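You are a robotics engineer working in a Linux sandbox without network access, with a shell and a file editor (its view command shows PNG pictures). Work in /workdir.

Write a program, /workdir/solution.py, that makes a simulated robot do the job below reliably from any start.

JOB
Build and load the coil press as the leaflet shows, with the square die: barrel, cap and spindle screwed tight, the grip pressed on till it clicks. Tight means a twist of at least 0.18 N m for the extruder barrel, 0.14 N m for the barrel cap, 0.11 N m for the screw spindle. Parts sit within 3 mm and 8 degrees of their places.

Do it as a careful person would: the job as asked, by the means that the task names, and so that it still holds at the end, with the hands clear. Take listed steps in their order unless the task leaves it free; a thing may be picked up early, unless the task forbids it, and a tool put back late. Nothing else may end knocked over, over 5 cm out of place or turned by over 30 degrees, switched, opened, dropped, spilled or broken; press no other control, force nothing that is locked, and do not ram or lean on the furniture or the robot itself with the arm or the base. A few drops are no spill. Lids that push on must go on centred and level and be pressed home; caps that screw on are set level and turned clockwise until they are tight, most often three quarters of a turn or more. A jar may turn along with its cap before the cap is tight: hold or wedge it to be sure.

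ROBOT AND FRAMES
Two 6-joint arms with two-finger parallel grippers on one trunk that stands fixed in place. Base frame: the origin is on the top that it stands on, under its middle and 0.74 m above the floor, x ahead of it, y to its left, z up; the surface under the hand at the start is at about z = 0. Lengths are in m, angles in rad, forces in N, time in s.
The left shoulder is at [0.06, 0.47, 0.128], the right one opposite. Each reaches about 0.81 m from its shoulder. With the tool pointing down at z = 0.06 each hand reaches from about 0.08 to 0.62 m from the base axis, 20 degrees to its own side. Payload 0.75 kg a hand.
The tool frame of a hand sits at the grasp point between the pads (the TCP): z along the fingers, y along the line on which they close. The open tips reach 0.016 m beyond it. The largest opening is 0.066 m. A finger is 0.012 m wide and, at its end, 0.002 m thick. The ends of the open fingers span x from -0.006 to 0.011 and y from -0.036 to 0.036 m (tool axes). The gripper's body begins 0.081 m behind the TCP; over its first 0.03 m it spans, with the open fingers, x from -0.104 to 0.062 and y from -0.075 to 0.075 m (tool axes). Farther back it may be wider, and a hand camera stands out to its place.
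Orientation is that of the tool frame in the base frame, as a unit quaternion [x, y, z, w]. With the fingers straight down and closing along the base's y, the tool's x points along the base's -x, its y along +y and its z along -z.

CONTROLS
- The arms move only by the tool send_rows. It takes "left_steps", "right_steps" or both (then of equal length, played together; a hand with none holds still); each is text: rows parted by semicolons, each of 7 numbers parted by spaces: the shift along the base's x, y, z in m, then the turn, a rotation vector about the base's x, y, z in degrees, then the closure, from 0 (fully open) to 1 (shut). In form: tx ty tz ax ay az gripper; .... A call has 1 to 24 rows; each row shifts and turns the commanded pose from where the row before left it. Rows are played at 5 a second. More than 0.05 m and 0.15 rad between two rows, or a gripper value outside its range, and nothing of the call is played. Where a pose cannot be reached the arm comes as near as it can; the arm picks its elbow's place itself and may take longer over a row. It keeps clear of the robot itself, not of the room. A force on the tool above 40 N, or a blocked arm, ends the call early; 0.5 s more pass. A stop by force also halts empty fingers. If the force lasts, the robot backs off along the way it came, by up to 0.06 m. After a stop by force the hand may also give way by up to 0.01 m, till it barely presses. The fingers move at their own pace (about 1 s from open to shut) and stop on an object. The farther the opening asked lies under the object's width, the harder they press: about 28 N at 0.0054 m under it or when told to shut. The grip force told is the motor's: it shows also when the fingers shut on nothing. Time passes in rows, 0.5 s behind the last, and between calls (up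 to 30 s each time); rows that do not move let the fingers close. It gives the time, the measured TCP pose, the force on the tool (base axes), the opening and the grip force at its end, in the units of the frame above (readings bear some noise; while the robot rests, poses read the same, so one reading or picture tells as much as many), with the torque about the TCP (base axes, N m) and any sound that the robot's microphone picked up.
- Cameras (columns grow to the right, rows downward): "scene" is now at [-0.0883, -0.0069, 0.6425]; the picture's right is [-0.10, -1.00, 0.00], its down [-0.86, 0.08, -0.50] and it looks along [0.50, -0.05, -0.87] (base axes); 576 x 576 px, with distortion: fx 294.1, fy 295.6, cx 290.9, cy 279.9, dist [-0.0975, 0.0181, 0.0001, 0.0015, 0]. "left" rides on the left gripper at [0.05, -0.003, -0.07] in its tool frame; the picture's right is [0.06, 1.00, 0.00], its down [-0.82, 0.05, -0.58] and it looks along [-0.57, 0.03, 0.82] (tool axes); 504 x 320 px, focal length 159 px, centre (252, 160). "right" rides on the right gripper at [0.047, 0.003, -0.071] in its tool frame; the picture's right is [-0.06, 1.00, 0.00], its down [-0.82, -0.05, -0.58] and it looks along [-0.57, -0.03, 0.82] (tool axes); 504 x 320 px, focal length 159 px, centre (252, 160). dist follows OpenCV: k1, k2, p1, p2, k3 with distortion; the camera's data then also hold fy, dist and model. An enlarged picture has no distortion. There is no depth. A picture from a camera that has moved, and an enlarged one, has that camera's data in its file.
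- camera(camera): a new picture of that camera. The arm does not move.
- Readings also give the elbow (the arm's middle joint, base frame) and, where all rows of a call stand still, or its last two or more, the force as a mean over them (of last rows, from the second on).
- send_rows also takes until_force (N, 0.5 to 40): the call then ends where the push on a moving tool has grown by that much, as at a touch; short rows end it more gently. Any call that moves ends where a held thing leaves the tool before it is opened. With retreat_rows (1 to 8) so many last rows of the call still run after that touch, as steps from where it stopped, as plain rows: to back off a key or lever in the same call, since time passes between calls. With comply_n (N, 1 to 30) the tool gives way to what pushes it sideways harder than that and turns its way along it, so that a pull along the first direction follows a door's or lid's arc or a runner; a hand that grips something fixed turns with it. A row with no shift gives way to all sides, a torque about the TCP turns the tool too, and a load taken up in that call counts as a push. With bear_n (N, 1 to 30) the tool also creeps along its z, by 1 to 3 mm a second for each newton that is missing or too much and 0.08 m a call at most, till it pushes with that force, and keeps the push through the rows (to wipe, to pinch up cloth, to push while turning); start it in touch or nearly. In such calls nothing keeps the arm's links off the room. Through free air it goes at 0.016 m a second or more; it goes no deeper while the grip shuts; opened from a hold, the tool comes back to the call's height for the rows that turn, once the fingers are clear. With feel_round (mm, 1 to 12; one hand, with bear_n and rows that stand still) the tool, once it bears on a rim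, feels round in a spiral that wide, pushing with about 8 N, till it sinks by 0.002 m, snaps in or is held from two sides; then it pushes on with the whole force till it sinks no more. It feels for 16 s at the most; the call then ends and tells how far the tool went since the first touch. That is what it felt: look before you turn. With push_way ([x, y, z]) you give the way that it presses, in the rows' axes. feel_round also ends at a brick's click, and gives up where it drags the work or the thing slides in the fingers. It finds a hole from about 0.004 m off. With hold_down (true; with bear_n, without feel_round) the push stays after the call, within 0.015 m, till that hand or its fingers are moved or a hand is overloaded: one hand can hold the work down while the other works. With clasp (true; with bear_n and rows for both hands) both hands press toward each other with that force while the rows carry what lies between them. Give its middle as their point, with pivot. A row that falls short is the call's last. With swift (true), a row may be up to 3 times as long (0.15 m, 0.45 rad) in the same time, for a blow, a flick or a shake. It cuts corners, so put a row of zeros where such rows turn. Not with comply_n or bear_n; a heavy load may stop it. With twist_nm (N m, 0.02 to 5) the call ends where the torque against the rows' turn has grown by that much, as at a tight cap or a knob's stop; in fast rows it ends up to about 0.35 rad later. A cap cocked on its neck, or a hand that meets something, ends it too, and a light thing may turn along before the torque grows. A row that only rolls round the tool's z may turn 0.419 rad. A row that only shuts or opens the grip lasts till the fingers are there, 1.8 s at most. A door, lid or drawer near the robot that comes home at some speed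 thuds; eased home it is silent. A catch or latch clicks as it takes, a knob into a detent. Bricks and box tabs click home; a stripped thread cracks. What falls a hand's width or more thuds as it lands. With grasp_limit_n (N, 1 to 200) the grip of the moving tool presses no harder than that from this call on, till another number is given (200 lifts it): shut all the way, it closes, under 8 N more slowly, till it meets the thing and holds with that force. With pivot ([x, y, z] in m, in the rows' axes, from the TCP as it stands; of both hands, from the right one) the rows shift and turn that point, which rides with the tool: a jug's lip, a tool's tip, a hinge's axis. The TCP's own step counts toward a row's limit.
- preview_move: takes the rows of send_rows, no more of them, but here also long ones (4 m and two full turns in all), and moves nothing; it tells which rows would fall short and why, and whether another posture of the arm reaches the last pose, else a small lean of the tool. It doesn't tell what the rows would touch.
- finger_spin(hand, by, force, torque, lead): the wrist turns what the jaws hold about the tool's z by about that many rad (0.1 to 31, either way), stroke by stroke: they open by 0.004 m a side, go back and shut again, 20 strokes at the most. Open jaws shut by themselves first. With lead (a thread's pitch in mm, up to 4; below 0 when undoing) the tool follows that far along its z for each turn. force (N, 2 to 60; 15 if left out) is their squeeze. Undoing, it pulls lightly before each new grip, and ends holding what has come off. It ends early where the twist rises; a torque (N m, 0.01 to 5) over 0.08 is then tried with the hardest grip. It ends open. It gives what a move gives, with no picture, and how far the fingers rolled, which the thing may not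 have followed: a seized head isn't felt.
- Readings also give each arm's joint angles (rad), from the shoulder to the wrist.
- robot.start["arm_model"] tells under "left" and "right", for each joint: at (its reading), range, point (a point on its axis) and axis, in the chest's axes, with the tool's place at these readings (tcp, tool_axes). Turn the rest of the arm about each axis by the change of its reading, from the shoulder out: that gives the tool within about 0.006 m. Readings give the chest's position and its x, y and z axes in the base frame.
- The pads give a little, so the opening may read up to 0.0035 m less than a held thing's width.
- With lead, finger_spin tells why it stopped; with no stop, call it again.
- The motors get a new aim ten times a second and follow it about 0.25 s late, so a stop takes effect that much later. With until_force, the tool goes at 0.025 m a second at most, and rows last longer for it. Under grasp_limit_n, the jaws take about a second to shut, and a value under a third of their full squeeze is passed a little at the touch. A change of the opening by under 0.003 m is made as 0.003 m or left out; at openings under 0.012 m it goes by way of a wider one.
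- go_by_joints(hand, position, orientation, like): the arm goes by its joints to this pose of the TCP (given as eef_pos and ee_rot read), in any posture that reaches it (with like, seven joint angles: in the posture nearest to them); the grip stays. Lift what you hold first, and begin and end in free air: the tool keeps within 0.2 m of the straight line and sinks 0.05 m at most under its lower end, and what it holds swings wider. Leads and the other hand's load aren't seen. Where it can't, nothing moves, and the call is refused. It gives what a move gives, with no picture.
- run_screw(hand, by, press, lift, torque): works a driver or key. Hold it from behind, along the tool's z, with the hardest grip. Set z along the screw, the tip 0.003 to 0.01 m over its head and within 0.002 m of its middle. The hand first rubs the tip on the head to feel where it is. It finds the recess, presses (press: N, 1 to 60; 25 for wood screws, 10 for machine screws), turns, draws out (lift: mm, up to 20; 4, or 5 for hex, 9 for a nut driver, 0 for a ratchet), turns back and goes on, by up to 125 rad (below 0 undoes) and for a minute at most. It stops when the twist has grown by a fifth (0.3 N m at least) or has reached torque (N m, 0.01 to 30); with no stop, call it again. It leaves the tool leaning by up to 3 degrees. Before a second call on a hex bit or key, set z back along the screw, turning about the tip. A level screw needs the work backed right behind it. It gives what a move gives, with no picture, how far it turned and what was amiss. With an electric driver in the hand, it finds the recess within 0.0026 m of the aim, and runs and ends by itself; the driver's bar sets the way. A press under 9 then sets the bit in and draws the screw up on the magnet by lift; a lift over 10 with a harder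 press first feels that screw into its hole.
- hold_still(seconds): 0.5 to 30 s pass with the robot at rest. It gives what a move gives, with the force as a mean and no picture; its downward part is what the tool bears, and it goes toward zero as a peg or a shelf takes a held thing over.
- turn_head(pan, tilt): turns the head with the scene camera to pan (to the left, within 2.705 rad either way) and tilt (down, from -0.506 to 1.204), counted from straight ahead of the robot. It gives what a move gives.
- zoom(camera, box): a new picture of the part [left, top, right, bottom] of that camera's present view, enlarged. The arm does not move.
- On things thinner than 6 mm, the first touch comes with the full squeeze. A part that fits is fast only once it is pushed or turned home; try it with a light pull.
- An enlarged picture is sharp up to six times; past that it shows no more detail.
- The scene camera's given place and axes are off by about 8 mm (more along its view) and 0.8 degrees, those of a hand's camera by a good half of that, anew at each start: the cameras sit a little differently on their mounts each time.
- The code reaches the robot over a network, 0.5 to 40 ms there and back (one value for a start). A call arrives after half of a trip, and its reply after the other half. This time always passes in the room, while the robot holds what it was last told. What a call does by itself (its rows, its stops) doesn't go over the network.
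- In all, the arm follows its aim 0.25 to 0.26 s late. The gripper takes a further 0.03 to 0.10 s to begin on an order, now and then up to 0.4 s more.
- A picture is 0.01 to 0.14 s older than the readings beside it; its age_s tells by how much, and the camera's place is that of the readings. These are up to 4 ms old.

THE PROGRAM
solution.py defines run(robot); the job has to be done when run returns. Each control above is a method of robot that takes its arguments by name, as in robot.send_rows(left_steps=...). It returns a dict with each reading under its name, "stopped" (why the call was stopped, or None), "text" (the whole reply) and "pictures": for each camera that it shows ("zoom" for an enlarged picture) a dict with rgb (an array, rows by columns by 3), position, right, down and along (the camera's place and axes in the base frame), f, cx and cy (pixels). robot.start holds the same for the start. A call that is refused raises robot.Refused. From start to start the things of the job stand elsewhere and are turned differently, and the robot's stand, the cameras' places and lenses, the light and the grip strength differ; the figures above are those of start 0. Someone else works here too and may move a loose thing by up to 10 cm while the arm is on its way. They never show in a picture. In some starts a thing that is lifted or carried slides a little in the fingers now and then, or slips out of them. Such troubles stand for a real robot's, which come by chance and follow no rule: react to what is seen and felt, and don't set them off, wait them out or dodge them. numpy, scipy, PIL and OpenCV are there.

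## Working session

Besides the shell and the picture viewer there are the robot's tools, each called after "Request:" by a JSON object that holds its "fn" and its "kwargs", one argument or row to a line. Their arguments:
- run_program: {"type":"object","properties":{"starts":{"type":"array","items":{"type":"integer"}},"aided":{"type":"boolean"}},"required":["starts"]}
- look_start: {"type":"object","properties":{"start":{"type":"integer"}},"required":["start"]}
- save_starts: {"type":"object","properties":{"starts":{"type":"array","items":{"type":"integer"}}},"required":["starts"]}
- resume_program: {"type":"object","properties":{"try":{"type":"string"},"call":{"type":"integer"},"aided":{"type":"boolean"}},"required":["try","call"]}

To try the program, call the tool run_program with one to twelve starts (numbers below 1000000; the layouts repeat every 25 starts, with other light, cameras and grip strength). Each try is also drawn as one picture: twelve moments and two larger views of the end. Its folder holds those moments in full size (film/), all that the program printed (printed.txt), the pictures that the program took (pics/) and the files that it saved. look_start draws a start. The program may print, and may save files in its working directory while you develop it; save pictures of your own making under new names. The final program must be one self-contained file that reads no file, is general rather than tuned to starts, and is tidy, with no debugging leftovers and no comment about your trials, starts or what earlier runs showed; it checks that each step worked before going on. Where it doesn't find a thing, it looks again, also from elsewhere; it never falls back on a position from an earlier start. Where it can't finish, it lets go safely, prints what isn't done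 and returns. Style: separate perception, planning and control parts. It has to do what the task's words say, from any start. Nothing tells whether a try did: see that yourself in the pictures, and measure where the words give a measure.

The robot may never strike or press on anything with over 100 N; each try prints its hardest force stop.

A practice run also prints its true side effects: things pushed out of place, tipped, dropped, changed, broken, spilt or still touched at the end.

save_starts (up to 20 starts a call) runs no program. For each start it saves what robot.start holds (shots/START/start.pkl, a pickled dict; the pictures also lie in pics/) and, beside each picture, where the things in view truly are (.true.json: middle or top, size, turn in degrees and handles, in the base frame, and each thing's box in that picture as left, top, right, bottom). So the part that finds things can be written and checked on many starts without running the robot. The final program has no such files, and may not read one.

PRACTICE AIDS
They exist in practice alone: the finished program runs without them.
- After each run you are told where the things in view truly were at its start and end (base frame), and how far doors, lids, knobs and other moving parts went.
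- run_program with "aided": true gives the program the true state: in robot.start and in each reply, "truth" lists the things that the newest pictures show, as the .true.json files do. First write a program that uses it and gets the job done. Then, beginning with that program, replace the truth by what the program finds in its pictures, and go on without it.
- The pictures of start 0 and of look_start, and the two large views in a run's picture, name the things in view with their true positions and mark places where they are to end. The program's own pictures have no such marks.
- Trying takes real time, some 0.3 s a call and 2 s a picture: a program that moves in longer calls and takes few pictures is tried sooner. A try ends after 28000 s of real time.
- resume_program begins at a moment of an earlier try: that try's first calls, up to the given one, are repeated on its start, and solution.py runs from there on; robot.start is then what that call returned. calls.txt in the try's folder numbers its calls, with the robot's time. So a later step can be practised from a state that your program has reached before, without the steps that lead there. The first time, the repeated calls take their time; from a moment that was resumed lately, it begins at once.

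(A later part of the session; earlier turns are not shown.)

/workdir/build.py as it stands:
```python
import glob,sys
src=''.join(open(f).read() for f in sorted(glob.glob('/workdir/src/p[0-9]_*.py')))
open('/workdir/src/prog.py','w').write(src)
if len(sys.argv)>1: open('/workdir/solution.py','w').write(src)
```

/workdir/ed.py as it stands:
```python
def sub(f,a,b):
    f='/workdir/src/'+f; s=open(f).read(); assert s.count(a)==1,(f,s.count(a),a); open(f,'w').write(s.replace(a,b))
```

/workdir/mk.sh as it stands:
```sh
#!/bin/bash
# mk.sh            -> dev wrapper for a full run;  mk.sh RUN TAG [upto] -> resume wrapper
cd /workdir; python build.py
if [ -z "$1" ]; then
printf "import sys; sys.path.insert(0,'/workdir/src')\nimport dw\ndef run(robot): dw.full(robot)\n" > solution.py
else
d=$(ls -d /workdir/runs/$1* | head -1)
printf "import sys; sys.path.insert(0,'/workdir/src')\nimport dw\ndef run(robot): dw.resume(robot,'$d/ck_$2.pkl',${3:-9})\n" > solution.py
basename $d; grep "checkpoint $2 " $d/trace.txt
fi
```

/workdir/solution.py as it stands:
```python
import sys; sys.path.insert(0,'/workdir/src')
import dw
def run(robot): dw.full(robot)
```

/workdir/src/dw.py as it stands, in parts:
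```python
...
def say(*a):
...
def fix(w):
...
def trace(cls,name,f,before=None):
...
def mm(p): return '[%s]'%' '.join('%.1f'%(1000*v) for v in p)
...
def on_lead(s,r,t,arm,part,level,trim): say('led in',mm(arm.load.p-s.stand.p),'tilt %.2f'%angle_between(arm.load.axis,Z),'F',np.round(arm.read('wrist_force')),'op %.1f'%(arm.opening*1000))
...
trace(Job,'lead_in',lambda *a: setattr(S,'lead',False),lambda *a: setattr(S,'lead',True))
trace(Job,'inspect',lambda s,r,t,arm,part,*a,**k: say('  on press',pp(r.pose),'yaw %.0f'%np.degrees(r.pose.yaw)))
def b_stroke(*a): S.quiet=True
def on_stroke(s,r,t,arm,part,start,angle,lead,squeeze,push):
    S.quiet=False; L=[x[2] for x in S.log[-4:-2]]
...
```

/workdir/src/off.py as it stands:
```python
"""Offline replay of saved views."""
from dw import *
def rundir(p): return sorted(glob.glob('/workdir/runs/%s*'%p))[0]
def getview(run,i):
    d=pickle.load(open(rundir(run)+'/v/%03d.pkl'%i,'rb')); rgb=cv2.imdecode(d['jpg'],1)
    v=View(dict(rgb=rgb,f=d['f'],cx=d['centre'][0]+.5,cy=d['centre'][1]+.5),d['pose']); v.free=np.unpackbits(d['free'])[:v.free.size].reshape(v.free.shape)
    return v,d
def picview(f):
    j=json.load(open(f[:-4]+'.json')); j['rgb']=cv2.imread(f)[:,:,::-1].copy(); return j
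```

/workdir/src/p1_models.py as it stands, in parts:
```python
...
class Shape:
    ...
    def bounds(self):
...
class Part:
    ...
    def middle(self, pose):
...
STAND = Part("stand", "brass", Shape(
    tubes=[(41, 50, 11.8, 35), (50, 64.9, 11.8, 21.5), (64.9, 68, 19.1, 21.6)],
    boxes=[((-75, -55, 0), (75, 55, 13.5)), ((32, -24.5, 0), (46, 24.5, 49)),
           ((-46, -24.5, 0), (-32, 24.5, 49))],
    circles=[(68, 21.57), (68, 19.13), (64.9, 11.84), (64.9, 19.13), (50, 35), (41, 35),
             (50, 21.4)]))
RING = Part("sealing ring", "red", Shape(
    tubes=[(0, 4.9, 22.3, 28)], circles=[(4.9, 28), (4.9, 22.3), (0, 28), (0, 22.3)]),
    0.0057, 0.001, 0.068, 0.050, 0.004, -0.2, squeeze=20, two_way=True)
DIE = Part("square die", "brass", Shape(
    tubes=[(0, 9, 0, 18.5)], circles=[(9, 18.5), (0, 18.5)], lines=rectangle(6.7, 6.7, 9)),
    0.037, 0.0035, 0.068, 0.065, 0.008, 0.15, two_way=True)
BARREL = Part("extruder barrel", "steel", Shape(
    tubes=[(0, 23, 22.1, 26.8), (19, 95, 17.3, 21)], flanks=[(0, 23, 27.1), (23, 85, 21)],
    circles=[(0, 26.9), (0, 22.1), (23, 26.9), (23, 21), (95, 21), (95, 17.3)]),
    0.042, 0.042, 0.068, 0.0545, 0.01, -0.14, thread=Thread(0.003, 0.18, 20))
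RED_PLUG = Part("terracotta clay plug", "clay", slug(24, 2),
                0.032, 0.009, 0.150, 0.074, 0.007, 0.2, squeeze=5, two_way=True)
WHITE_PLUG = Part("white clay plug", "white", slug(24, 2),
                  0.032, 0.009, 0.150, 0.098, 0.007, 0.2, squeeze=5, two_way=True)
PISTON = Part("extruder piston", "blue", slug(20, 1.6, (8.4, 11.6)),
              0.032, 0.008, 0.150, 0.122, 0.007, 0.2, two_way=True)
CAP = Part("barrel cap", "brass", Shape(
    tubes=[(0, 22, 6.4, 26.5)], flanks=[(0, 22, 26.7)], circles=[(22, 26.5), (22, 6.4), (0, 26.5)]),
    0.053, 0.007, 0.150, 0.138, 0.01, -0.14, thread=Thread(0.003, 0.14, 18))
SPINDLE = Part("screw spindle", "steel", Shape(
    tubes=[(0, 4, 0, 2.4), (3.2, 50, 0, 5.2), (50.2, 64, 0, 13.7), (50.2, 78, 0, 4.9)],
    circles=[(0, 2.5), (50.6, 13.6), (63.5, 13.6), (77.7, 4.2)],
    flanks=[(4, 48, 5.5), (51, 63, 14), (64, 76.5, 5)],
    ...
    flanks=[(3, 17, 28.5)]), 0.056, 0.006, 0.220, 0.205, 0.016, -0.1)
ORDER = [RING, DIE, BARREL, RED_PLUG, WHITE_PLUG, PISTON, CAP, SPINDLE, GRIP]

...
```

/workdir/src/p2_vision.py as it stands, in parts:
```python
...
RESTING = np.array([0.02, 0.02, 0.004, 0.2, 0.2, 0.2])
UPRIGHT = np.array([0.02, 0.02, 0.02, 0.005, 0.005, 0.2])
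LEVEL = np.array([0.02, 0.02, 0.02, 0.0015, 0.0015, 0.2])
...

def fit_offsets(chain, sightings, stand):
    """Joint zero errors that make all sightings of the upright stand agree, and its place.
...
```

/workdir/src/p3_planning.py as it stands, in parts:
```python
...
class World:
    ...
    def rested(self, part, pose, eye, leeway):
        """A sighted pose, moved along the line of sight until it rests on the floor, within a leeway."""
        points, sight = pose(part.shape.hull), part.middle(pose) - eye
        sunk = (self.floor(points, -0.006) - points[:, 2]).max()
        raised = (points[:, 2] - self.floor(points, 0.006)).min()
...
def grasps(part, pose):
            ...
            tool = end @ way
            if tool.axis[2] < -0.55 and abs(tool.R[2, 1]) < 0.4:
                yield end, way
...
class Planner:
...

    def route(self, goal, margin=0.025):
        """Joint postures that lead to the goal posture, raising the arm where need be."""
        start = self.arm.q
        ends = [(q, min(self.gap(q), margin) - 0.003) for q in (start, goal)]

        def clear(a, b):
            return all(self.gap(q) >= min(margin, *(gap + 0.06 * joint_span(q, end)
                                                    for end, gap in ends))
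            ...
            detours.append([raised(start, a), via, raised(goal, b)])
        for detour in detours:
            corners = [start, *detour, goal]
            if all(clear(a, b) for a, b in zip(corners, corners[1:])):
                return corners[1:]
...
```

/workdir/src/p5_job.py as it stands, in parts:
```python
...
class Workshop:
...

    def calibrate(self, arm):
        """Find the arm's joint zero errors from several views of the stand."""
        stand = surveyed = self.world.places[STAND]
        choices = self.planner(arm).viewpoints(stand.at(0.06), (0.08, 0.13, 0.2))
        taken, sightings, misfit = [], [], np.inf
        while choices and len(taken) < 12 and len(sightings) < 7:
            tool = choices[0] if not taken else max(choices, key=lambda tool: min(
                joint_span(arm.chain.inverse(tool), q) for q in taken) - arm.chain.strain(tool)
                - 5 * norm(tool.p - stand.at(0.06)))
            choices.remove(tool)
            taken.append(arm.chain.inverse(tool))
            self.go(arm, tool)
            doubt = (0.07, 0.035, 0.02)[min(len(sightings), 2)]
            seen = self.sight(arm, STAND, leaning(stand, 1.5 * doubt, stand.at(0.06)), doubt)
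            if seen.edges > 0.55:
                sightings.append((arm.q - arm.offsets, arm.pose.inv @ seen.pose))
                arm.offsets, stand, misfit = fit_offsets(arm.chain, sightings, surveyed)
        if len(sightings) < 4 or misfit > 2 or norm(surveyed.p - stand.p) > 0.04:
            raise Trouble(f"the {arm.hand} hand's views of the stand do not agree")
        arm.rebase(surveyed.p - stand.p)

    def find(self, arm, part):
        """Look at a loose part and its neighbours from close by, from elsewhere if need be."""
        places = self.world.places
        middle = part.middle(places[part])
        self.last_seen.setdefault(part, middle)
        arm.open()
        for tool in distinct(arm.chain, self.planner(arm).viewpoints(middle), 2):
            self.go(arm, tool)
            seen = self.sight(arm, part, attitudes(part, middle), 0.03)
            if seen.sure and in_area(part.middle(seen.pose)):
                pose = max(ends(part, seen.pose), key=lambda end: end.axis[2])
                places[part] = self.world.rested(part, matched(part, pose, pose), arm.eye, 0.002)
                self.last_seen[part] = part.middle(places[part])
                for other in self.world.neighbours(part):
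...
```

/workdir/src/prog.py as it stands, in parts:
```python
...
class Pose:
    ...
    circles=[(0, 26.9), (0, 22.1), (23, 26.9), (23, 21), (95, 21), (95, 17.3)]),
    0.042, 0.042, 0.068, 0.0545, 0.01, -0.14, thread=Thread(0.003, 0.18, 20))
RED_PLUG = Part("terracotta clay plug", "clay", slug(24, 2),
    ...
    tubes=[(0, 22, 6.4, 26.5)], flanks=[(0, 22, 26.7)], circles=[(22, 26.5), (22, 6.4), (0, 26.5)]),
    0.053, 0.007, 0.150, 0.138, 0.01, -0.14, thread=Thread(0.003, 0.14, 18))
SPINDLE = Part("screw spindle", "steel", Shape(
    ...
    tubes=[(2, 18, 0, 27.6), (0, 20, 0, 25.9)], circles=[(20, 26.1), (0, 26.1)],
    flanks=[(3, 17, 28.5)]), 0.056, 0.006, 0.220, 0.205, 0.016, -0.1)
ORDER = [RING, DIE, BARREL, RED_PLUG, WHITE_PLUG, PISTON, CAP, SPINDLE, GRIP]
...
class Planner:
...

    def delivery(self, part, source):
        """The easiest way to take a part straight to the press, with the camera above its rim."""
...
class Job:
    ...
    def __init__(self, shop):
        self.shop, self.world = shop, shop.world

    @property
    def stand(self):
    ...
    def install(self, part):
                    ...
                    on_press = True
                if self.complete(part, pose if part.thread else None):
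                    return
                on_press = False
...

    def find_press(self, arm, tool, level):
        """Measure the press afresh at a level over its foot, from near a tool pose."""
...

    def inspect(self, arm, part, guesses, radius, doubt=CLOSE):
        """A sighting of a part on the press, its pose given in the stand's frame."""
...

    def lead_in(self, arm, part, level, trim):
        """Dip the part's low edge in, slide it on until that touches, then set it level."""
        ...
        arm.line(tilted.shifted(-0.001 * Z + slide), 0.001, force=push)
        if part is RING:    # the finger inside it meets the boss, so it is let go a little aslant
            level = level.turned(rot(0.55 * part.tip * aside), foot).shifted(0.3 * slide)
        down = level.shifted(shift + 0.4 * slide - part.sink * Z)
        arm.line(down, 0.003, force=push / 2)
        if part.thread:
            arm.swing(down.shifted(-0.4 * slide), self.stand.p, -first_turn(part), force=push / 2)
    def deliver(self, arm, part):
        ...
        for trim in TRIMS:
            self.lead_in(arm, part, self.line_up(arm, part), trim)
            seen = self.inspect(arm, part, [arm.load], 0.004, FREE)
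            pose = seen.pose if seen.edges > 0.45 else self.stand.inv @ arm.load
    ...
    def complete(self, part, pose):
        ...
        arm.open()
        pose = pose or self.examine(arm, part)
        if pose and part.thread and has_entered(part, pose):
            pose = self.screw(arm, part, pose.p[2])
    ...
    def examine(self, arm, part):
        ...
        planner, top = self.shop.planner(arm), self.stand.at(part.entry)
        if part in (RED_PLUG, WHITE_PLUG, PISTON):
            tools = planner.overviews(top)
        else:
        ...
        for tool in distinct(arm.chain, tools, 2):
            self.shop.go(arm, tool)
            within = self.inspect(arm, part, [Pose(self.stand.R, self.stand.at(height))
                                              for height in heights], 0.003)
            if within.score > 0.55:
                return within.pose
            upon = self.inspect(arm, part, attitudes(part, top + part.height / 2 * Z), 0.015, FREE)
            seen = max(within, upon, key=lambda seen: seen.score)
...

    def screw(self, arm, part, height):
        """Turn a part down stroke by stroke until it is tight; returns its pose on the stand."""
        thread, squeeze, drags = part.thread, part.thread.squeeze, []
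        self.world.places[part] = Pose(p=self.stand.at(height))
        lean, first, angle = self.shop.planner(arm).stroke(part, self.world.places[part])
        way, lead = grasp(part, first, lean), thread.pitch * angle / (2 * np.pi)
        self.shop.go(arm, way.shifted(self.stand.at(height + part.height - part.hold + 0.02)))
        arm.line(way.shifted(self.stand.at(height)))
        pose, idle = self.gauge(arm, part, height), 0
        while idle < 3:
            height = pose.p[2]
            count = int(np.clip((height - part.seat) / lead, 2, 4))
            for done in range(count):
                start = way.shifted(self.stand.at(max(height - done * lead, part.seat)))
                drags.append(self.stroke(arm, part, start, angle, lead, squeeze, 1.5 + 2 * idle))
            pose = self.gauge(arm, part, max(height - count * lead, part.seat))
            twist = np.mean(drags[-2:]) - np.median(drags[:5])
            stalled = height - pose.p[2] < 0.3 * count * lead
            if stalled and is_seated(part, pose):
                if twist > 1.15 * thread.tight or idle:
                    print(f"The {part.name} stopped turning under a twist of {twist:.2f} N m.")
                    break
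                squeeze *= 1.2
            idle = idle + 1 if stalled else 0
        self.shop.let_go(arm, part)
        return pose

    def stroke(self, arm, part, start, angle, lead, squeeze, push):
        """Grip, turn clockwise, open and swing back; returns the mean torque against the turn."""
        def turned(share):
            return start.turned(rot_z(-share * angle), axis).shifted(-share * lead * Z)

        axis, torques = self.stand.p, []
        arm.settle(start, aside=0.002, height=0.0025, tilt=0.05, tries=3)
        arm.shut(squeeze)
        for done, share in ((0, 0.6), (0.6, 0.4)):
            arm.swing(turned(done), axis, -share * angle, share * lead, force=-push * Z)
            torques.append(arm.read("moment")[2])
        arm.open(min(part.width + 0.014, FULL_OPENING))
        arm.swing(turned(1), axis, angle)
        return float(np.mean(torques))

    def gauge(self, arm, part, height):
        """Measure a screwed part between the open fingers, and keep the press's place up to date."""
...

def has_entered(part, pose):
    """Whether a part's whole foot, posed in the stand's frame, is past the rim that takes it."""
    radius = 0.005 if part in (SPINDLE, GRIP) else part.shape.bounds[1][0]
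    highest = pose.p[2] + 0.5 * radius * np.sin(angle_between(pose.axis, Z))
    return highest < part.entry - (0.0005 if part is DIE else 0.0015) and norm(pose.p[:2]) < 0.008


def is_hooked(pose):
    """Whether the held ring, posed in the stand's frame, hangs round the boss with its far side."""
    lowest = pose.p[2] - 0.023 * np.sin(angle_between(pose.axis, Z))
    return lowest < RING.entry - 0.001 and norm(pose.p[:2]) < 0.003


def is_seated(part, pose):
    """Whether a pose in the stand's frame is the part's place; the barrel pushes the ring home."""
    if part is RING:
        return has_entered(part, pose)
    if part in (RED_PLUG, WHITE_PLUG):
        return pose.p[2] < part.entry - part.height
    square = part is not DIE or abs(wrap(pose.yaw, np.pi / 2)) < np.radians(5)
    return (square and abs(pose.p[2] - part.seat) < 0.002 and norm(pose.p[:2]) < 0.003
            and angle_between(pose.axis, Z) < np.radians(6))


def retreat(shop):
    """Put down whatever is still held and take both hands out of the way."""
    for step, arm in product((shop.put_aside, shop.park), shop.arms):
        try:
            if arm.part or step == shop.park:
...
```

```bash
cd /workdir; cat runs/049_start115/printed.txt | head; ./tr.sh 049_start115 0 60 | head -40; ls runs/049_start115 runs/049_start110 runs/049_start103
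```

```text
#18 Trouble: the right hand's views of the stand do not agree.
#32 Trouble: the right hand's views of the stand do not agree.
#46 Trouble: the right hand's views of the stand do not agree.
#46 Stopped: the work place could not be made out. Not built in: sealing ring, square die, extruder barrel, terracotta clay plug, white clay plug, extruder piston, barrel cap, screw spindle, black hand grip.
#18   place ware board [511.0 -81.1 0.0](0 0 1) yaw 89
#18   place leaflet [225.2 -89.0 0.5](0 0 1) yaw 88
#18   place stand [609.9 143.9 12.0](0 0 1) yaw 172
#18   place barrel cap [442.7 116.9 10.5](0.01 0 1) yaw 0
#18   place sealing ring [488.5 -351.5 20.1](0 0 1) yaw -0
#18   place extruder piston [440.3 -6.8 12.8](0.01 0 1) yaw -0
#18   place square die [577.7 -301.6 19.3](0.02 0 1) yaw -1
#18   place strap die [578.8 -231.6 19.0](0.02 -0.01 1) yaw 0
#18   place wooden block [439.9 200.9 11.4](0 0 1) yaw -1
#18   place white clay plug [653.8 28.1 2.3](-0.01 0 1) yaw 0
#18   place black hand grip [581.8 270.6 2.0](-0.02 0.28 0.96) yaw 0
#18   place extruder barrel [389.6 -208.5 40.3](0.37 -0.93 -0.08) yaw 23
#18   place screw spindle [446.0 146.3 9.4](-0.62 0.78 0.11) yaw 33
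#18   place round die [576.6 -371.6 19.7](0.01 -0.01 1) yaw 0
#18   place terracotta clay plug [345.0 54.6 12.3](1 -0.06 0) yaw -21
#18 survey 43.4s
#18 >> Trouble: the right hand's views of the stand do not agree.
#32   place ware board [538.3 -77.1 0.0](0 0 1) yaw 89
#32   place leaflet [239.7 -88.4 2.6](0 0 1) yaw 88
#32   place stand [609.9 143.9 12.0](0 0 1) yaw 172
#32   place barrel cap [459.7 117.9 14.5](-0.02 -0.01 1) yaw -0
#32   place sealing ring [507.9 -355.9 22.5](-0.03 0.01 1) yaw 0
#32   place extruder piston [459.3 -7.1 14.4](-0.02 0.01 1) yaw 0
#32   place square die [601.6 -306.9 20.4](-0.02 0 1) yaw -0
#32   place strap die [602.6 -235.8 20.1](-0.02 0 1) yaw -0
#32   place wooden block [458.2 202.9 14.1](-0.03 0 1) yaw -1
#32   place white clay plug [682.1 28.0 2.9](-0.06 0.02 1) yaw 0
#32   place black hand grip [605.2 273.1 1.0](0.04 0.36 0.93) yaw -1
#32   place extruder barrel [417.5 -217.1 28.9](0.35 -0.94 -0.04) yaw 22
#32   place screw spindle [446.0 146.3 9.4](-0.62 0.78 0.11) yaw 33
#32   place round die [600.2 -378.0 21.0](-0.03 0 1) yaw 0
#32   place terracotta clay plug [345.0 54.6 12.3](1 -0.06 0) yaw -21
#32 survey 19.5s
#32 >> Trouble: the right hand's views of the stand do not agree.
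#46   place ware board [510.9 -81.5 0.0](0 0 1) yaw 89
#46   place leaflet [224.6 -89.3 0.3](0 0 1) yaw 88
#46   place stand [609.9 143.9 12.0](0 0 1) yaw 172
#46   place barrel cap [442.2 116.6 10.6](0 0 1) yaw 0
#46   place sealing ring [488.3 -351.8 20.0](0 0 1) yaw -0
#46   place extruder piston [440.0 -6.9 12.7](0.01 0 1) yaw 0
runs/049_start103:
c
calls.txt
ck_0.pkl
ck_1.pkl
ck_2.pkl
ck_3.pkl
ck_setup.pkl
film
film.png
log.pkl
pics
printed.txt
solution.py
survey262.jpg
survey277.jpg
survey34.jpg
survey508.jpg
survey558.jpg
survey608.jpg
survey657.jpg
survey706.jpg
survey756.jpg
survey805.jpg
survey854.jpg
trace.txt
v

runs/049_start110:
c
calls.txt
ck_0.pkl
ck_setup.pkl
film
film.png
log.pkl
pics
printed.txt
solution.py
survey18.jpg
trace.txt
v

runs/049_start115:
calls.txt
film
film.png
log.pkl
pics
printed.txt
solution.py
survey18.jpg
survey32.jpg
survey46.jpg
trace.txt
```

```bash
cd /workdir; cat > exp/n1.py <<'E'
import sys; sys.path.insert(0,'/workdir/src')
from off import *
w=pickle.load(open(rundir('049_start100')+'/ck_setup.pkl','rb')); fix(w)
arm=w.arms[1]; pl=w.planner(arm)
for P in [(.53,-.075),(.61,.144)]:
  w.world.move_press(Pose(p=(*P,.012))); pt=w.world.places[STAND].at(.06)
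  for arm in w.arms:
    pl=w.planner(arm)
    for ds in [(.08,.13,.2),(.26,),(.32,)]:
        V=pl.viewpoints(pt,ds); print(P,arm.hand,ds,len(V),len(distinct(arm.chain,V,20)))
E
python exp/n1.py
```

```text
(0.53, -0.075) left (0.08, 0.13, 0.2) 45 20
(0.53, -0.075) left (0.26,) 20 20
(0.53, -0.075) left (0.32,) 20 20
(0.53, -0.075) right (0.08, 0.13, 0.2) 110 20
(0.53, -0.075) right (0.26,) 33 20
(0.53, -0.075) right (0.32,) 32 20
(0.61, 0.144) left (0.08, 0.13, 0.2) 110 20
(0.61, 0.144) left (0.26,) 38 20
(0.61, 0.144) left (0.32,) 29 20
(0.61, 0.144) right (0.08, 0.13, 0.2) 7 7
(0.61, 0.144) right (0.26,) 7 7
(0.61, 0.144) right (0.32,) 7 7
```

```bash
cd /workdir
cat > /tmp/e.py <<'E'
from ed import sub
# models
sub('p1_models.py','0.0057, 0.001, 0.068, 0.050, 0.004, -0.2, squeeze=20, two_way=True)','0.0057, 0.003, 0.068, 0.050, 0.003, -0.32, squeeze=20, two_way=True)')
sub('p1_models.py','0.037, 0.0035, 0.068, 0.065, 0.008, 0.15, two_way=True)','0.037, 0.0058, 0.068, 0.065, 0.006, 0.15, two_way=True)')
sub('p1_models.py','0.032, 0.009, 0.150, 0.074, 0.007, 0.2, squeeze=5, two_way=True)','0.032, 0.014, 0.150, 0.074, 0.012, 0.15, squeeze=200, two_way=True)')
sub('p1_models.py','0.032, 0.009, 0.150, 0.098, 0.007, 0.2, squeeze=5, two_way=True)','0.032, 0.014, 0.150, 0.098, 0.012, 0.15, squeeze=12, two_way=True)')
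sub('p1_models.py','0.032, 0.008, 0.150, 0.122, 0.007, 0.2, two_way=True)','0.032, 0.012, 0.150, 0.122, 0.011, 0.15, two_way=True)')
sub('p1_models.py','ORDER = [RING, DIE, BARREL, RED_PLUG, WHITE_PLUG, PISTON, CAP, SPINDLE, GRIP]','CHARGE = [RED_PLUG, WHITE_PLUG, PISTON]     # these slide down the barrel\nORDER = [RING, DIE, BARREL, *CHARGE, CAP, SPINDLE, GRIP]')
# vision
sub('p2_vision.py','UPRIGHT = np.array([0.02, 0.02, 0.02, 0.005, 0.005, 0.2])','STANDING = np.array([0.02, 0.02, 0.02, 0.03, 0.03, 0.2])\nUPRIGHT = np.array([0.02, 0.02, 0.02, 0.005, 0.005, 0.2])')
s=open('src/p2_vision.py').read(); i=s.index('def fit_offsets')
open('src/p2_vision.py','w').write(s[:i]+'''def fit_offsets(chain, sightings, surveyed):
    """Joint zero errors that make all sightings of an upright landmark agree, and its place.

    A sighting is the joint angles as read and the landmark's pose in the tool frame.
    """
    doubt = np.radians([2.5, 1.5, 1.5, 5, 4, 4])

    def misfit(unknown):
        offsets, place = unknown[:6], unknown[6:]
        seen = [chain.forward(q + offsets) @ pose for q, pose in sightings]
        return np.concatenate([offsets / doubt, (place - surveyed) / [0.008, 0.008, 0.003],
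                               *(np.r_[(pose.p - place) / 0.0007, pose.axis[:2] / 0.008]
                                 for pose in seen)])

    fit = least_squares(misfit, np.r_[np.zeros(6), surveyed], x_scale=0.01)
    fit = least_squares(misfit, fit.x, x_scale=0.01, loss="soft_l1")
    return fit.x[:6], fit.x[6:], float(np.median(np.abs(fit.fun[9:])))
''')
# planning
sub('p3_planning.py','''        points, sight = pose(part.shape.hull), part.middle(pose) - eye
''','''        if (np.abs(self.places[STAND].inv(part.middle(pose))[:2]) < STAND.shape.bounds[1][:2]).all():
            return pose
        points, sight = pose(part.shape.hull), part.middle(pose) - eye
''')
sub('p3_planning.py','''    def route(self, goal, margin=0.025):
        """Joint postures that lead to the goal posture, raising the arm where need be."""
        start = self.arm.q
        ends = [(q, min(self.gap(q), margin) - 0.003) for q in (start, goal)]

        def clear(a, b):
''','''    def route(self, goal):
        """Joint postures that lead to the goal posture, raising the arm where need be."""
        start = self.arm.q
        ends = [(q, min(self.gap(q), 0.025) - 0.003) for q in (start, goal)]

        def clear(a, b, margin):
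''')
sub('p3_planning.py','''        for detour in detours:
            corners = [start, *detour, goal]
            if all(clear(a, b) for a, b in zip(corners, corners[1:])):''','''        for margin, detour in product((0.025, 0.012, 0.004), detours):
            corners = [start, *detour, goal]
            if all(clear(a, b, margin) for a, b in zip(corners, corners[1:])):''')
sub('p3_planning.py','abs(tool.R[2, 1]) < 0.4:','abs(tool.R[2, 1]) < 0.5:')
# handling
sub('p5_job.py','''    def calibrate(self, arm):
        """Find the arm's joint zero errors from several views of the stand."""
        stand = surveyed = self.world.places[STAND]
        choices = self.planner(arm).viewpoints(stand.at(0.06), (0.08, 0.13, 0.2))
        taken, sightings, misfit = [], [], np.inf
        while choices and len(taken) < 12 and len(sightings) < 7:
            tool = choices[0] if not taken else max(choices, key=lambda tool: min(
                joint_span(arm.chain.inverse(tool), q) for q in taken) - arm.chain.strain(tool)
                - 5 * norm(tool.p - stand.at(0.06)))
            choices.remove(tool)
            taken.append(arm.chain.inverse(tool))
            self.go(arm, tool)
            doubt = (0.07, 0.035, 0.02)[min(len(sightings), 2)]
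            seen = self.sight(arm, STAND, leaning(stand, 1.5 * doubt, stand.at(0.06)), doubt)
            if seen.edges > 0.55:
                sightings.append((arm.q - arm.offsets, arm.pose.inv @ seen.pose))
                arm.offsets, stand, misfit = fit_offsets(arm.chain, sightings, surveyed)
        if len(sightings) < 4 or misfit > 2 or norm(surveyed.p - stand.p) > 0.04:
            raise Trouble(f"the {arm.hand} hand's views of the stand do not agree")
        arm.rebase(surveyed.p - stand.p)
''','''    def calibrate(self, arm):
        """Find the arm's joint zero errors by the stand, or else by another upright part."""
        for part in (STAND, CAP, RING, DIE, PISTON):
            pose = self.world.places.get(part)
            if pose and pose.axis[2] > 0.99:
                choices = self.planner(arm).viewpoints(pose.at(part.height), (0.08, 0.13, 0.2))
                if len(choices) >= 20 and self.calibrate_by(arm, part, choices):
                    return
        raise Trouble(f"the {arm.hand} hand's views do not agree with each other")

    def calibrate_by(self, arm, part, choices):
        """Look at a landmark from very different postures; returns whether the views agree."""
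        R, top = rot_z(self.world.places[part].yaw), Pose(p=0.9 * part.height * Z)
        place = surveyed = self.world.places[part](top.p)
        taken, sightings, misfit = [], [], np.inf
        while len(taken) < 12 and len(sightings) < 7:
            tool = choices[0] if not taken else max(choices, key=lambda tool: min(
                joint_span(arm.chain.inverse(tool), q) for q in taken) - arm.chain.strain(tool)
                - 5 * norm(tool.p - place))
            choices.remove(tool)
            taken.append(arm.chain.inverse(tool))
            self.go(arm, tool)
            doubt = (0.07, 0.035, 0.02)[min(len(sightings), 2)]
            seen = self.sight(arm, part, leaning(Pose(R, place - top.p), 1.5 * doubt, place), doubt)
            if seen.edges > 0.55 and seen.colour > 0.3:
                sightings.append((arm.q - arm.offsets, arm.pose.inv @ seen.pose @ top))
                arm.offsets, place, misfit = fit_offsets(arm.chain, sightings, surveyed)
        agree = len(sightings) >= 4 and misfit < 2 and norm(surveyed - place) < 0.04
        if agree:
            arm.rebase(surveyed - place)
        else:
            arm.offsets = np.zeros(6)
        return agree
''')
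E
PYTHONPATH=. python /tmp/e.py; grep -h " stand \[" runs/049_start1*/trace.txt | grep " c[0-9] " | grep -o "e0\.[0-9]* c[0-9.]*" | sort | uniq -c | sort -k3 | head -8; ./tr.sh 049_start108 380 700 "foot|held |place " | head -90
```

```text
      1 e0.62 c0.46
      1 e0.72 c0.57
      1 e0.74 c0.59
      1 e0.71 c0.62
      1 e0.81 c0.63
      1 e0.72 c0.64
      1 e0.78 c0.64
      1 e0.82 c0.64
#385  c103 l square die [167.4 -17.6 75.8](0 0.04 1) e0.61 c0.99 s0.59 d [-0.6 -1.3 -1.5] m [-0.7 0.7 68.4] T [0.0 1.0 70.0] y-92 t0
#385   delivery l cost inf 0.6s
#385   ferry left 3.2 s cost inf
#393  c104 r square die [170.1 -18.7 57.7](-0.10 0.24 0.96) e0.40 c0.79 s0.31 d [4.0 25.9 34.5] m [1.6 0.5 50.1] T [0.0 1.0 70.0] y-92 t0
#395  c105 r square die [165.1 -19.6 54.2](0.02 0.48 0.88) e0.44 c0.87 s0.32 d [-0.5 26.0 30.7] m [-2.9 0.7 46.3] T [0.0 1.0 70.0] y-92 t0
#395 >> Trouble: the square die is not where it was seen.
#398  c106 r square die [167.7 -17.4 77.2](0 -0.01 1) e0.62 c1 s0.51 d [-0.4 0.8 0.3] m [-0.4 0.8 69.8] T [0.0 1.0 70.0] y-92 t0
#398   on press [0.8 0.4 65.3](-0.01 0 1) yaw -2
#399  c107 r square die [167.7 -17.4 77.2](-0.01 -0.01 1) e0.66 c1 s0.57 d [-0.4 0.7 -2.8] m [-0.4 0.7 69.7] T [0.0 1.0 70.0] y-92 t0
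#399   on press [0.8 0.4 65.2](-0.01 0.01 1) yaw -87
#399 >> The square die is in place.
#399 checkpoint 2 call 399
#399 ===== extruder barrel wall 678
#399   delivery l cost 1.4 0.2s
#399   delivery r cost inf 0.0s
#407  c108 l ruder barrel [-20.6 262.2 25.9](0.83 0.56 0.05) e0.62 c0.99 s0.60 d [-3.4 -2.7 6.1] m [-149.5 307.1 16.4] T [-148.0 307.0 17.0] y123 t86
#407   delivery l cost 1.9 0.1s
#407 PICK l extruder barrel cost 1.9 lean 64 tool [-0.41 -0.09 -0.91] -> [168.1 -18.2 79.9](0 0 1)
#411  c109 l ruder barrel [-20.6 261.9 26.6](0.82 0.57 0.06) e0.62 c1 s0.61 d [-0.3 0.0 1.1] m [-149.7 307.1 17.5] T [-148.0 307.0 17.0] y123 t86
#414 shut 200 op 41.0 F 31
#416  c110 l ruder barrel [-19.5 263.7 67.0](0.82 0.57 0.07) e0.69 c1 s0.68 d [0.6 -0.1 0.0] m [-148.7 308.9 58.4] T [-147.0 308.0 58.0] y123 t86
#420  c111 l stand [169.7 -15.1 10.0](0 -0.01 1) e0.72 c1 s0.52 d [1.6 2.9 -1.9] 0.3s
#422  c112 l ruder barrel [168.9 -16.0 96.5](0 0.01 1) e0.68 c1 s0.66 d [0.2 0.4 0.1] m [-0.9 -0.4 134.0] T [-1.0 0.0 132.0] y-31 t1
#422 LEAD l extruder barrel lean 63 stretch 0.56 [0.0 0.0]
#428 led in [-2.3 -2.3 65.1] tilt 0.01 F [-13.  16.   6.] op 40.3
#429  c113 l ruder barrel [168.0 -17.2 75.2](0 -0.01 1) e0.75 c1 s0.73 d [-0.1 -0.2 0.2] m [-1.8 -2.4 112.7] T [0.0 0.0 110.0] y-79 t0
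#429   on press [-1.8 1.7 65.2](-0.01 0 1) yaw 108
#439  c114 r ruder barrel [168.3 -18.3 74.3](0 0 1) e0.73 c1 s0.70 d [-1.6 -3.0 -0.9] m [-1.6 -3.0 111.8] T [0.0 0.0 110.0] y-79 t0
#439   on press [-2.9 1.4 64.3](0 0 1) yaw -89
#446 stroke 86 deg N20 Mz 0.05 0.13 op 40.3 F17
#452 stroke 86 deg N20 Mz 0.07 0.12 op 40.3 F18
#458 stroke 86 deg N20 Mz 0.03 0.12 op 40.3 F17
#466 stroke 86 deg N20 Mz 0.05 0.10 op 40.3 F17
#467  c115 r ruder barrel [168.1 -18.1 71.3](0 0 1) e0.75 c1 s0.74 d [-0.8 -0.9 -0.2] m [-0.8 -0.9 108.8] T [0.0 0.0 107.0] y-74 t0
#467   on press [-0.9 0.7 61.3](0 0 1) yaw -89
#473 stroke 86 deg N20 Mz 0.06 0.13 op 40.7 F17
#479 stroke 86 deg N20 Mz 0.06 0.09 op 40.7 F17
#485 stroke 86 deg N20 Mz 0.04 0.10 op 40.3 F17
#491 stroke 86 deg N20 Mz 0.04 0.09 op 40.3 F16
#492  c116 r ruder barrel [168.3 -17.8 68.1](0 0 1) e0.73 c1 s0.68 d [-0.0 -0.1 -0.3] m [-0.0 -0.1 105.6] T [0.0 0.0 104.0] y-73 t0
#492   on press [-0.1 0.1 58.1](0 0 1) yaw -89
#499 stroke 86 deg N20 Mz 0.06 0.11 op 40.3 F16
#505 stroke 86 deg N20 Mz 0.37 0.53 op 40.3 F17
#513 stroke 86 deg N20 Mz 0.05 0.52 op 40.3 F17
#519 stroke 86 deg N20 Mz 0.11 0.04 op 40.3 F18
#520  c117 r ruder barrel [167.8 -17.1 67.0](0 0 1) e0.74 c1 s0.66 d [-0.6 0.7 1.8] m [-0.6 0.7 104.5] T [0.0 0.0 102.0] y136 t0
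#520   on press [0.6 0.5 57.0](0 0 1) yaw -89
#528 stroke 86 deg N20 Mz 0.17 0.06 op 41.0 F16
#534 stroke 86 deg N20 Mz 0.42 0.49 op 40.3 F18
#541 stroke 86 deg N20 Mz 0.40 0.41 op 40.3 F19
#542  c118 r ruder barrel [166.0 -13.2 67.1](0 0 1) e0.71 c1 s0.59 d [-1.9 4.3 2.2] m [-1.9 4.3 104.6] T [0.0 0.0 102.0] y131 t0
#542   on press [4.2 2.0 57.1](0 0 1) yaw -89
#549 stroke 86 deg N20 Mz 0.34 0.36 op 40.7 F18
#555 stroke 86 deg N20 Mz 0.36 0.42 op 40.7 F18
#562 stroke 86 deg N20 Mz 0.39 0.34 op 40.7 F18
#563  c119 r ruder barrel [166.0 -12.7 67.0](0 0 1) e0.72 c1 s0.60 d [-0.8 2.1 2.1] m [-0.8 2.1 104.6] T [0.0 0.0 102.0] y129 t0
#563   on press [2.1 0.9 57.1](0 0 1) yaw -89
#570 stroke 86 deg N20 Mz 0.28 0.26 op 41.0 F19
#577 stroke 86 deg N20 Mz 0.52 0.35 op 41.4 F19
#583 stroke 86 deg N20 Mz 0.53 0.35 op 41.4 F19
#584  c120 r ruder barrel [165.9 -12.5 67.1](0 0 1) e0.71 c1 s0.59 d [-0.5 1.2 2.2] m [-0.5 1.2 104.6] T [0.0 0.0 102.0] y127 t0
#584   on press [1.1 0.4 57.1](0 0 1) yaw -89
#586 >> The extruder barrel is not in its seat.
#586   delivery l cost 0.3 0.1s
#586   delivery r cost 0.0 0.1s
#589  c121 r ruder barrel [165.8 -11.8 66.9](0 0 1) e0.73 c0.92 s0.67 d [0.1 0.5 -0.2] m [-0.1 0.9 104.4] T [0.0 0.0 102.0] y127 t0
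#589   delivery r cost inf 0.6s
#589   ferry right 4.2 s cost inf
#596  c122 l ruder barrel [162.7 6.1 40.9](0.03 -0.41 0.91) e0.44 c0.91 s0.37 d [-7.9 -28.0 22.7] m [-1.9 -0.6 74.2] T [0.0 0.0 102.0] y127 t0
#598  c123 l ruder barrel [175.0 -27.6 32.1](-0.23 0.34 0.91) e0.47 c0.99 s0.39 d [-8.1 -26.3 14.0] m [-2.1 1.2 65.5] T [0.0 0.0 102.0] y127 t0
#598 >> Trouble: the extruder barrel is not where it was seen.
#606  c124 r ruder barrel [165.1 -12.3 66.5](0.01 0 1) e0.58 c1 s0.55 d [-0.5 0.6 2.0] m [-0.5 0.6 104.0] T [0.0 0.0 102.0] y127 t0
#606   on press [0.6 0.9 56.5](0 -0.01 1) yaw 0
#607  c125 r ruder barrel [165.0 -12.6 66.1](0.01 0 1) e0.68 c1 s0.63 d [-0.5 0.3 -11.9] m [-0.5 0.3 103.6] T [0.0 0.0 102.0] y127 t0
#607   on press [0.3 1.1 56.1](0 -0.01 1) yaw -89
#607 >> Trouble: the right arm has no free way.
#611  c126 r ruder barrel [165.3 -12.2 67.2](0 0 1) e0.62 c1 s0.57 d [-0.7 0.6 2.8] m [-0.7 0.6 104.8] T [0.0 0.0 102.0] y127 t0
#611   on press [0.6 0.7 57.3](0 0 1) yaw 0
#615  c127 r ruder barrel [166.2 -12.4 67.2](0 0 1) e0.73 c1 s0.71 d [0.1 0.4 -0.1] m [0.1 0.4 104.7] T [0.0 0.0 102.0] y127 t0
#615   on press [0.5 -0.1 57.2](0 0 1) yaw -89
#620 stroke 86 deg N20 Mz 0.24 0.38 op 41.4 F20
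#627 stroke 86 deg N20 Mz 0.35 0.32 op 41.4 F19
#634 stroke 86 deg N20 Mz 0.30 0.29 op 41.4 F18
#635  c128 r ruder barrel [165.8 -11.9 67.0](0 0 1) e0.74 c1 s0.72 d [-0.3 0.7 2.0] m [-0.3 0.7 104.5] T [0.0 0.0 102.0] y126 t0
#635   on press [0.8 0.3 57.0](0 0 1) yaw -89
#643 stroke 86 deg N20 Mz 0.26 0.34 op 41.4 F17
#650 stroke 86 deg N20 Mz 0.33 0.36 op 41.4 F19
#656 stroke 86 deg N20 Mz 0.28 0.41 op 41.4 F18
#657  c129 r ruder barrel [165.7 -12.0 67.1](0 0 1) e0.71 c1 s0.61 d [-0.3 0.3 2.2] m [-0.3 0.3 104.6] T [0.0 0.0 102.0] y125 t0
#657   on press [0.2 0.3 57.1](0 0 1) yaw -89
```

```bash
cd /workdir; cat > /tmp/e.py <<'E'
from ed import sub
sub('p1_models.py','Thread(0.003, 0.18, 20)','Thread(0.003, 0.18, 18)')
sub('p1_models.py','Thread(0.003, 0.14, 18)','Thread(0.003, 0.14, 16)')
sub('p1_models.py','0.056, 0.006, 0.220, 0.205, 0.016, -0.1)','0.056, 0.006, 0.220, 0.2035, 0.016, -0.1)')
s=open('src/p6_build.py').read()
def between(s,a,b,new):
    i=s.index(a); j=s.index(b,i); return s[:i]+new+s[j:]
s=s.replace('''        self.shop, self.world = shop, shop.world
''','''        self.shop, self.world = shop, shop.world
        self.surveyor = None    # the arm that measured the press last
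''')
s=s.replace('''                if self.complete(part, pose if part.thread else None):
''','''                if self.complete(part, pose):
''')
s=between(s,'    def find_press','    def inspect','''    def measure_press(self, arm, level, radius):
        """Correct the press's place at a level over its foot; returns whether it was seen."""
        seen = self.shop.sight(arm, STAND, [self.stand], radius, self.world.press(), STANDING)
        if seen.edges > 0.45:
            self.world.move_press(Pose(self.stand.R, seen.pose.at(level) - level * Z))
            self.surveyor = arm
        return seen.edges > 0.45

    def find_press(self, arm, tool, level):
        """Measure the press afresh from near a tool pose, past what the hand holds."""
        vantages = self.shop.planner(arm).vantages(tool, self.world.press(), self.stand,
                                                   self.stand.at(level - 0.012)[2])
        for radius, vantage in zip((0.012, 0.03), vantages[::3]):
            self.shop.go(arm, vantage)
            if self.measure_press(arm, level, radius):
                return
        self.shop.put_aside(arm)
        self.shop.survey()
        raise Trouble("the press was not where it had stood")

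''')
s=between(s,'    def lead_in','    def deliver','''    def hook_on(self, arm, level, trim):
        """Hang the ring's far side over the boss, draw it taut, then lower the held side."""
        foot = level(arm.held.p)
        ahead = unit((level(PINCH) - foot) * [1, 1, 0])
        aside = np.cross(Z, ahead)

        def ring(tip, pull, rise):
            return level.turned(rot(tip * aside), foot).shifted(
                (pull + trim[1]) * ahead + 0.6 * trim[0] * aside + rise * Z)

        arm.line(ring(RING.tip, -0.0045, 0.012), 0.006)
        arm.settle(ring(RING.tip, -0.0045, 0.009), arm.held.p, 0.0008, 0.003, 0.03, tries=6)
        arm.line(ring(RING.tip, -0.0045, 0), 0.002, force=0 * Z)
        arm.line(ring(RING.tip, 0.007, 0), 0.002, force=0 * Z)
        arm.line(ring(RING.tip / 2, 0.004, -0.002), 0.003, force=0 * Z)
        arm.line(ring(RING.tip / 5, 0.0025, -RING.sink), 0.003, force=-1.5 * Z)

    def lead_in(self, arm, part, level, trim):
        """Dip the part's low edge in, slide it on until that touches, then set it level."""
        foot, ahead = level(arm.held.p), heading(bearing(level))
        if arm.chain.strain(level.turned(rot(part.tip * np.cross(Z, ahead)), foot)) == np.inf:
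            ahead = -ahead
        aside = np.cross(Z, ahead)
        shift, slide = trim[0] * ahead + trim[1] * aside, 0.0025 * abs(np.sign(part.tip)) * ahead
        tilted = level.turned(rot(part.tip * aside), foot).shifted(shift)
        over, push = tilted.shifted(0.01 * Z - slide), -2.5 * Z
        arm.line(over, 0.006)
        arm.settle(over, arm.held.p, 0.0008, 0.003, 0.03, tries=6)
        arm.line(tilted.shifted(-slide), 0.002, force=push)
        arm.line(tilted.shifted(-0.001 * Z + slide), 0.001, force=push)
        level = level.shifted(shift + 0.4 * slide)
        if part in CHARGE:      # the rim may have tipped it in the fingers
            self.shop.check_load(arm)
            reached = [*(arm.load.p - 0.4 * slide)[:2], foot[2]]
            upright = arm.carrying(Pose(p=reached), level)
            level = upright if arm.chain.strain(upright) < np.inf else level
        down = level.shifted(-part.sink * Z)
        arm.line(down, 0.003, force=push / 2)
        if part.thread:
            arm.swing(down.shifted(-0.4 * slide), self.stand.p, -first_turn(part), force=push / 2)

''')
s=s.replace('''            self.lead_in(arm, part, self.line_up(arm, part), trim)
''','''            if part is RING:
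                self.hook_on(arm, self.line_up(arm, part), trim)
            else:
                self.lead_in(arm, part, self.line_up(arm, part), trim)
''')
s=s.replace('''        pose = pose or self.examine(arm, part)
''','''        if not (pose and part.thread and arm is self.surveyor):
            pose = self.examine(arm, part)
''')
s=s.replace('''        if part in (RED_PLUG, WHITE_PLUG, PISTON):
            tools''','''        if part in CHARGE:
            tools''')
s=s.replace('''            self.shop.go(arm, tool)
            within =''','''            self.shop.go(arm, tool)
            if arm is not self.surveyor:
                self.measure_press(arm, part.entry, 0.012)
            within =''')
s=s.replace('''self.inspect(arm, part, attitudes(part, top + part.height / 2 * Z), 0.015, FREE)''','''self.inspect(arm, part, attitudes(part, self.stand.at(part.entry + part.height / 3)), 0.015, FREE)''')
s=between(s,'    def screw','    def gauge','''    def screw(self, arm, part, height):
        """Turn a part down stroke by stroke until it is tight; returns its pose on the stand."""
        thread, squeeze, drags = part.thread, part.thread.squeeze, []
        self.world.places[part] = Pose(p=self.stand.at(height))
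        lean, first, angle = self.shop.planner(arm).stroke(part, self.world.places[part])
        way, lead = grasp(part, first, lean), thread.pitch * angle / (2 * np.pi)
        self.shop.go(arm, way.shifted(self.stand.at(height + part.height - part.hold + 0.02)))
        arm.line(way.shifted(self.stand.at(height)))
        pose, idle = self.gauge(arm, part, height), 0
        while idle < 3:
            height = pose.p[2]
            count = int(np.clip((height - part.seat) / lead, 2, 4))
            for done in range(count):
                start = way.shifted(self.stand.at(max(height - done * lead, part.seat)))
                drags.append(self.stroke(arm, part, start, angle, squeeze, 1.5 + 2 * idle))
            pose = self.gauge(arm, part, max(height - count * lead, part.seat))
            twist = max(drags[-3:]) - np.median(drags[:5])
            stalled = height - pose.p[2] < 0.3 * count * lead
            if is_seated(part, pose) and (twist > 1.25 * thread.tight or idle) and stalled:
                print(f"The {part.name} stopped turning under a twist of {twist:.2f} N m.")
                break
            squeeze *= 1.15 if stalled else 1
            idle = idle + 1 if stalled else 0
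        else:
            print(f"The {part.name} sticks in its thread and is turned out again.")
            for height in np.arange(pose.p[2], part.entry - 0.005 + thread.pitch, lead):
                start = grasp(part, first - angle, lean).shifted(
                    self.stand.at(min(height, part.entry - 0.005)))
                self.stroke(arm, part, start, -angle, squeeze, 0)
            pose = self.gauge(arm, part, part.entry - 0.005)
        self.shop.let_go(arm, part)
        return pose

    def stroke(self, arm, part, start, angle, squeeze, push):
        """Grip, turn clockwise, open and swing back; returns the torque against the turn."""
        def turned(share):
            return start.turned(rot_z(-share * angle), axis).shifted(-share * lead * Z)

        axis, lead, torques = self.stand.p, part.thread.pitch * angle / (2 * np.pi), []
        arm.settle(start, aside=0.002, height=0.0025, tilt=0.05, tries=3)
        arm.shut(squeeze)
        for done, share in ((0, 0.6), (0.6, 0.4)):
            arm.swing(turned(done), axis, -share * angle, share * lead, force=-push * Z)
            torques.append(arm.read("moment")[2])
        arm.open(min(part.width + 0.014, FULL_OPENING))
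        arm.swing(turned(1), axis, angle)
        return float(np.mean(torques))

''')
s=between(s,'def has_entered','def retreat','''def has_entered(part, pose):
    """Whether a part's whole foot, posed in the stand's frame, is past the rim that takes it."""
    radius = 0.005 if part in (SPINDLE, GRIP) else part.shape.bounds[1][0]
    highest = pose.p[2] + 0.5 * radius * np.sin(angle_between(pose.axis, Z))
    if part is DIE and norm(pose.p[:2]) < 0.001:    # centred, it drops in once it is let go
        highest -= 0.0015
    depth = 0.006 if part in CHARGE else 0.0005 if part is DIE else 0.0015
    return highest < part.entry - depth and norm(pose.p[:2]) < 0.008


def is_hooked(pose):
    """Whether the held ring, posed in the stand's frame, hangs round the boss with its far side."""
    lowest = pose.p[2] - 0.023 * np.sin(angle_between(pose.axis, Z))
    return lowest < RING.entry - 0.001 and norm(pose.p[:2]) < 0.003


def is_seated(part, pose):
    """Whether a pose in the stand's frame is the part's place; the barrel pushes the ring home."""
    if part is RING:
        return has_entered(part, pose)
    if part in (RED_PLUG, WHITE_PLUG):
        return pose.p[2] < part.entry - part.height
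    square = part is not DIE or abs(wrap(pose.yaw, np.pi / 2)) < np.radians(5)
    return (square and abs(pose.p[2] - part.seat) < (0.0017 if part is DIE else 0.0035)
            and norm(pose.p[:2]) < 0.005 and angle_between(pose.axis, Z) < np.radians(6))


''')
open('src/p6_build.py','w').write(s)
sub('dw.py','def on_stroke(s,r,t,arm,part,start,angle,lead,squeeze,push):','def on_stroke(s,r,t,arm,part,start,angle,squeeze,push):')
sub('dw.py',"trace(Job,'inspect',","""trace(Job,'hook_on',lambda s,r,t,arm,level,trim: on_lead(s,r,t,arm,RING,level,trim),lambda s,arm,level,trim: say('HOOK',arm.hand[0],'lean %.0f'%np.degrees(angle_between(level.axis,-Z)),'ahead',np.round(unit((level(PINCH)-level(arm.held.p))*[1,1,0]),2),mm(trim)))
trace(Job,'hook_on',lambda *a: setattr(S,'lead',False),lambda *a: setattr(S,'lead',True))
trace(Workshop,'calibrate_by',lambda s,r,t,arm,part,ch: say('by',part.name,r))
trace(Job,'inspect',""")
E
PYTHONPATH=. python /tmp/e.py; ./mk.sh; python -c "
import sys; sys.path.insert(0,'src'); import dw"; python -m pyflakes src/prog.py 2>&1 | head
```

```text
python3.13: No module named pyflakes
```

```bash
cd /workdir; cat > /tmp/e.py <<'E'
from ed import sub
sub('p6_build.py','''    if part is RING:
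        return has_entered(part, pose)
''','''    if part is RING:
        return pose.p[2] + 0.022 * np.sin(angle_between(pose.axis, Z)) < part.entry - 0.0015
''')
sub('p6_build.py','while idle < 3:','while idle < 3 and len(drags) < 50:')
E
PYTHONPATH=. python /tmp/e.py; ./mk.sh
```

```text
(no output)
```

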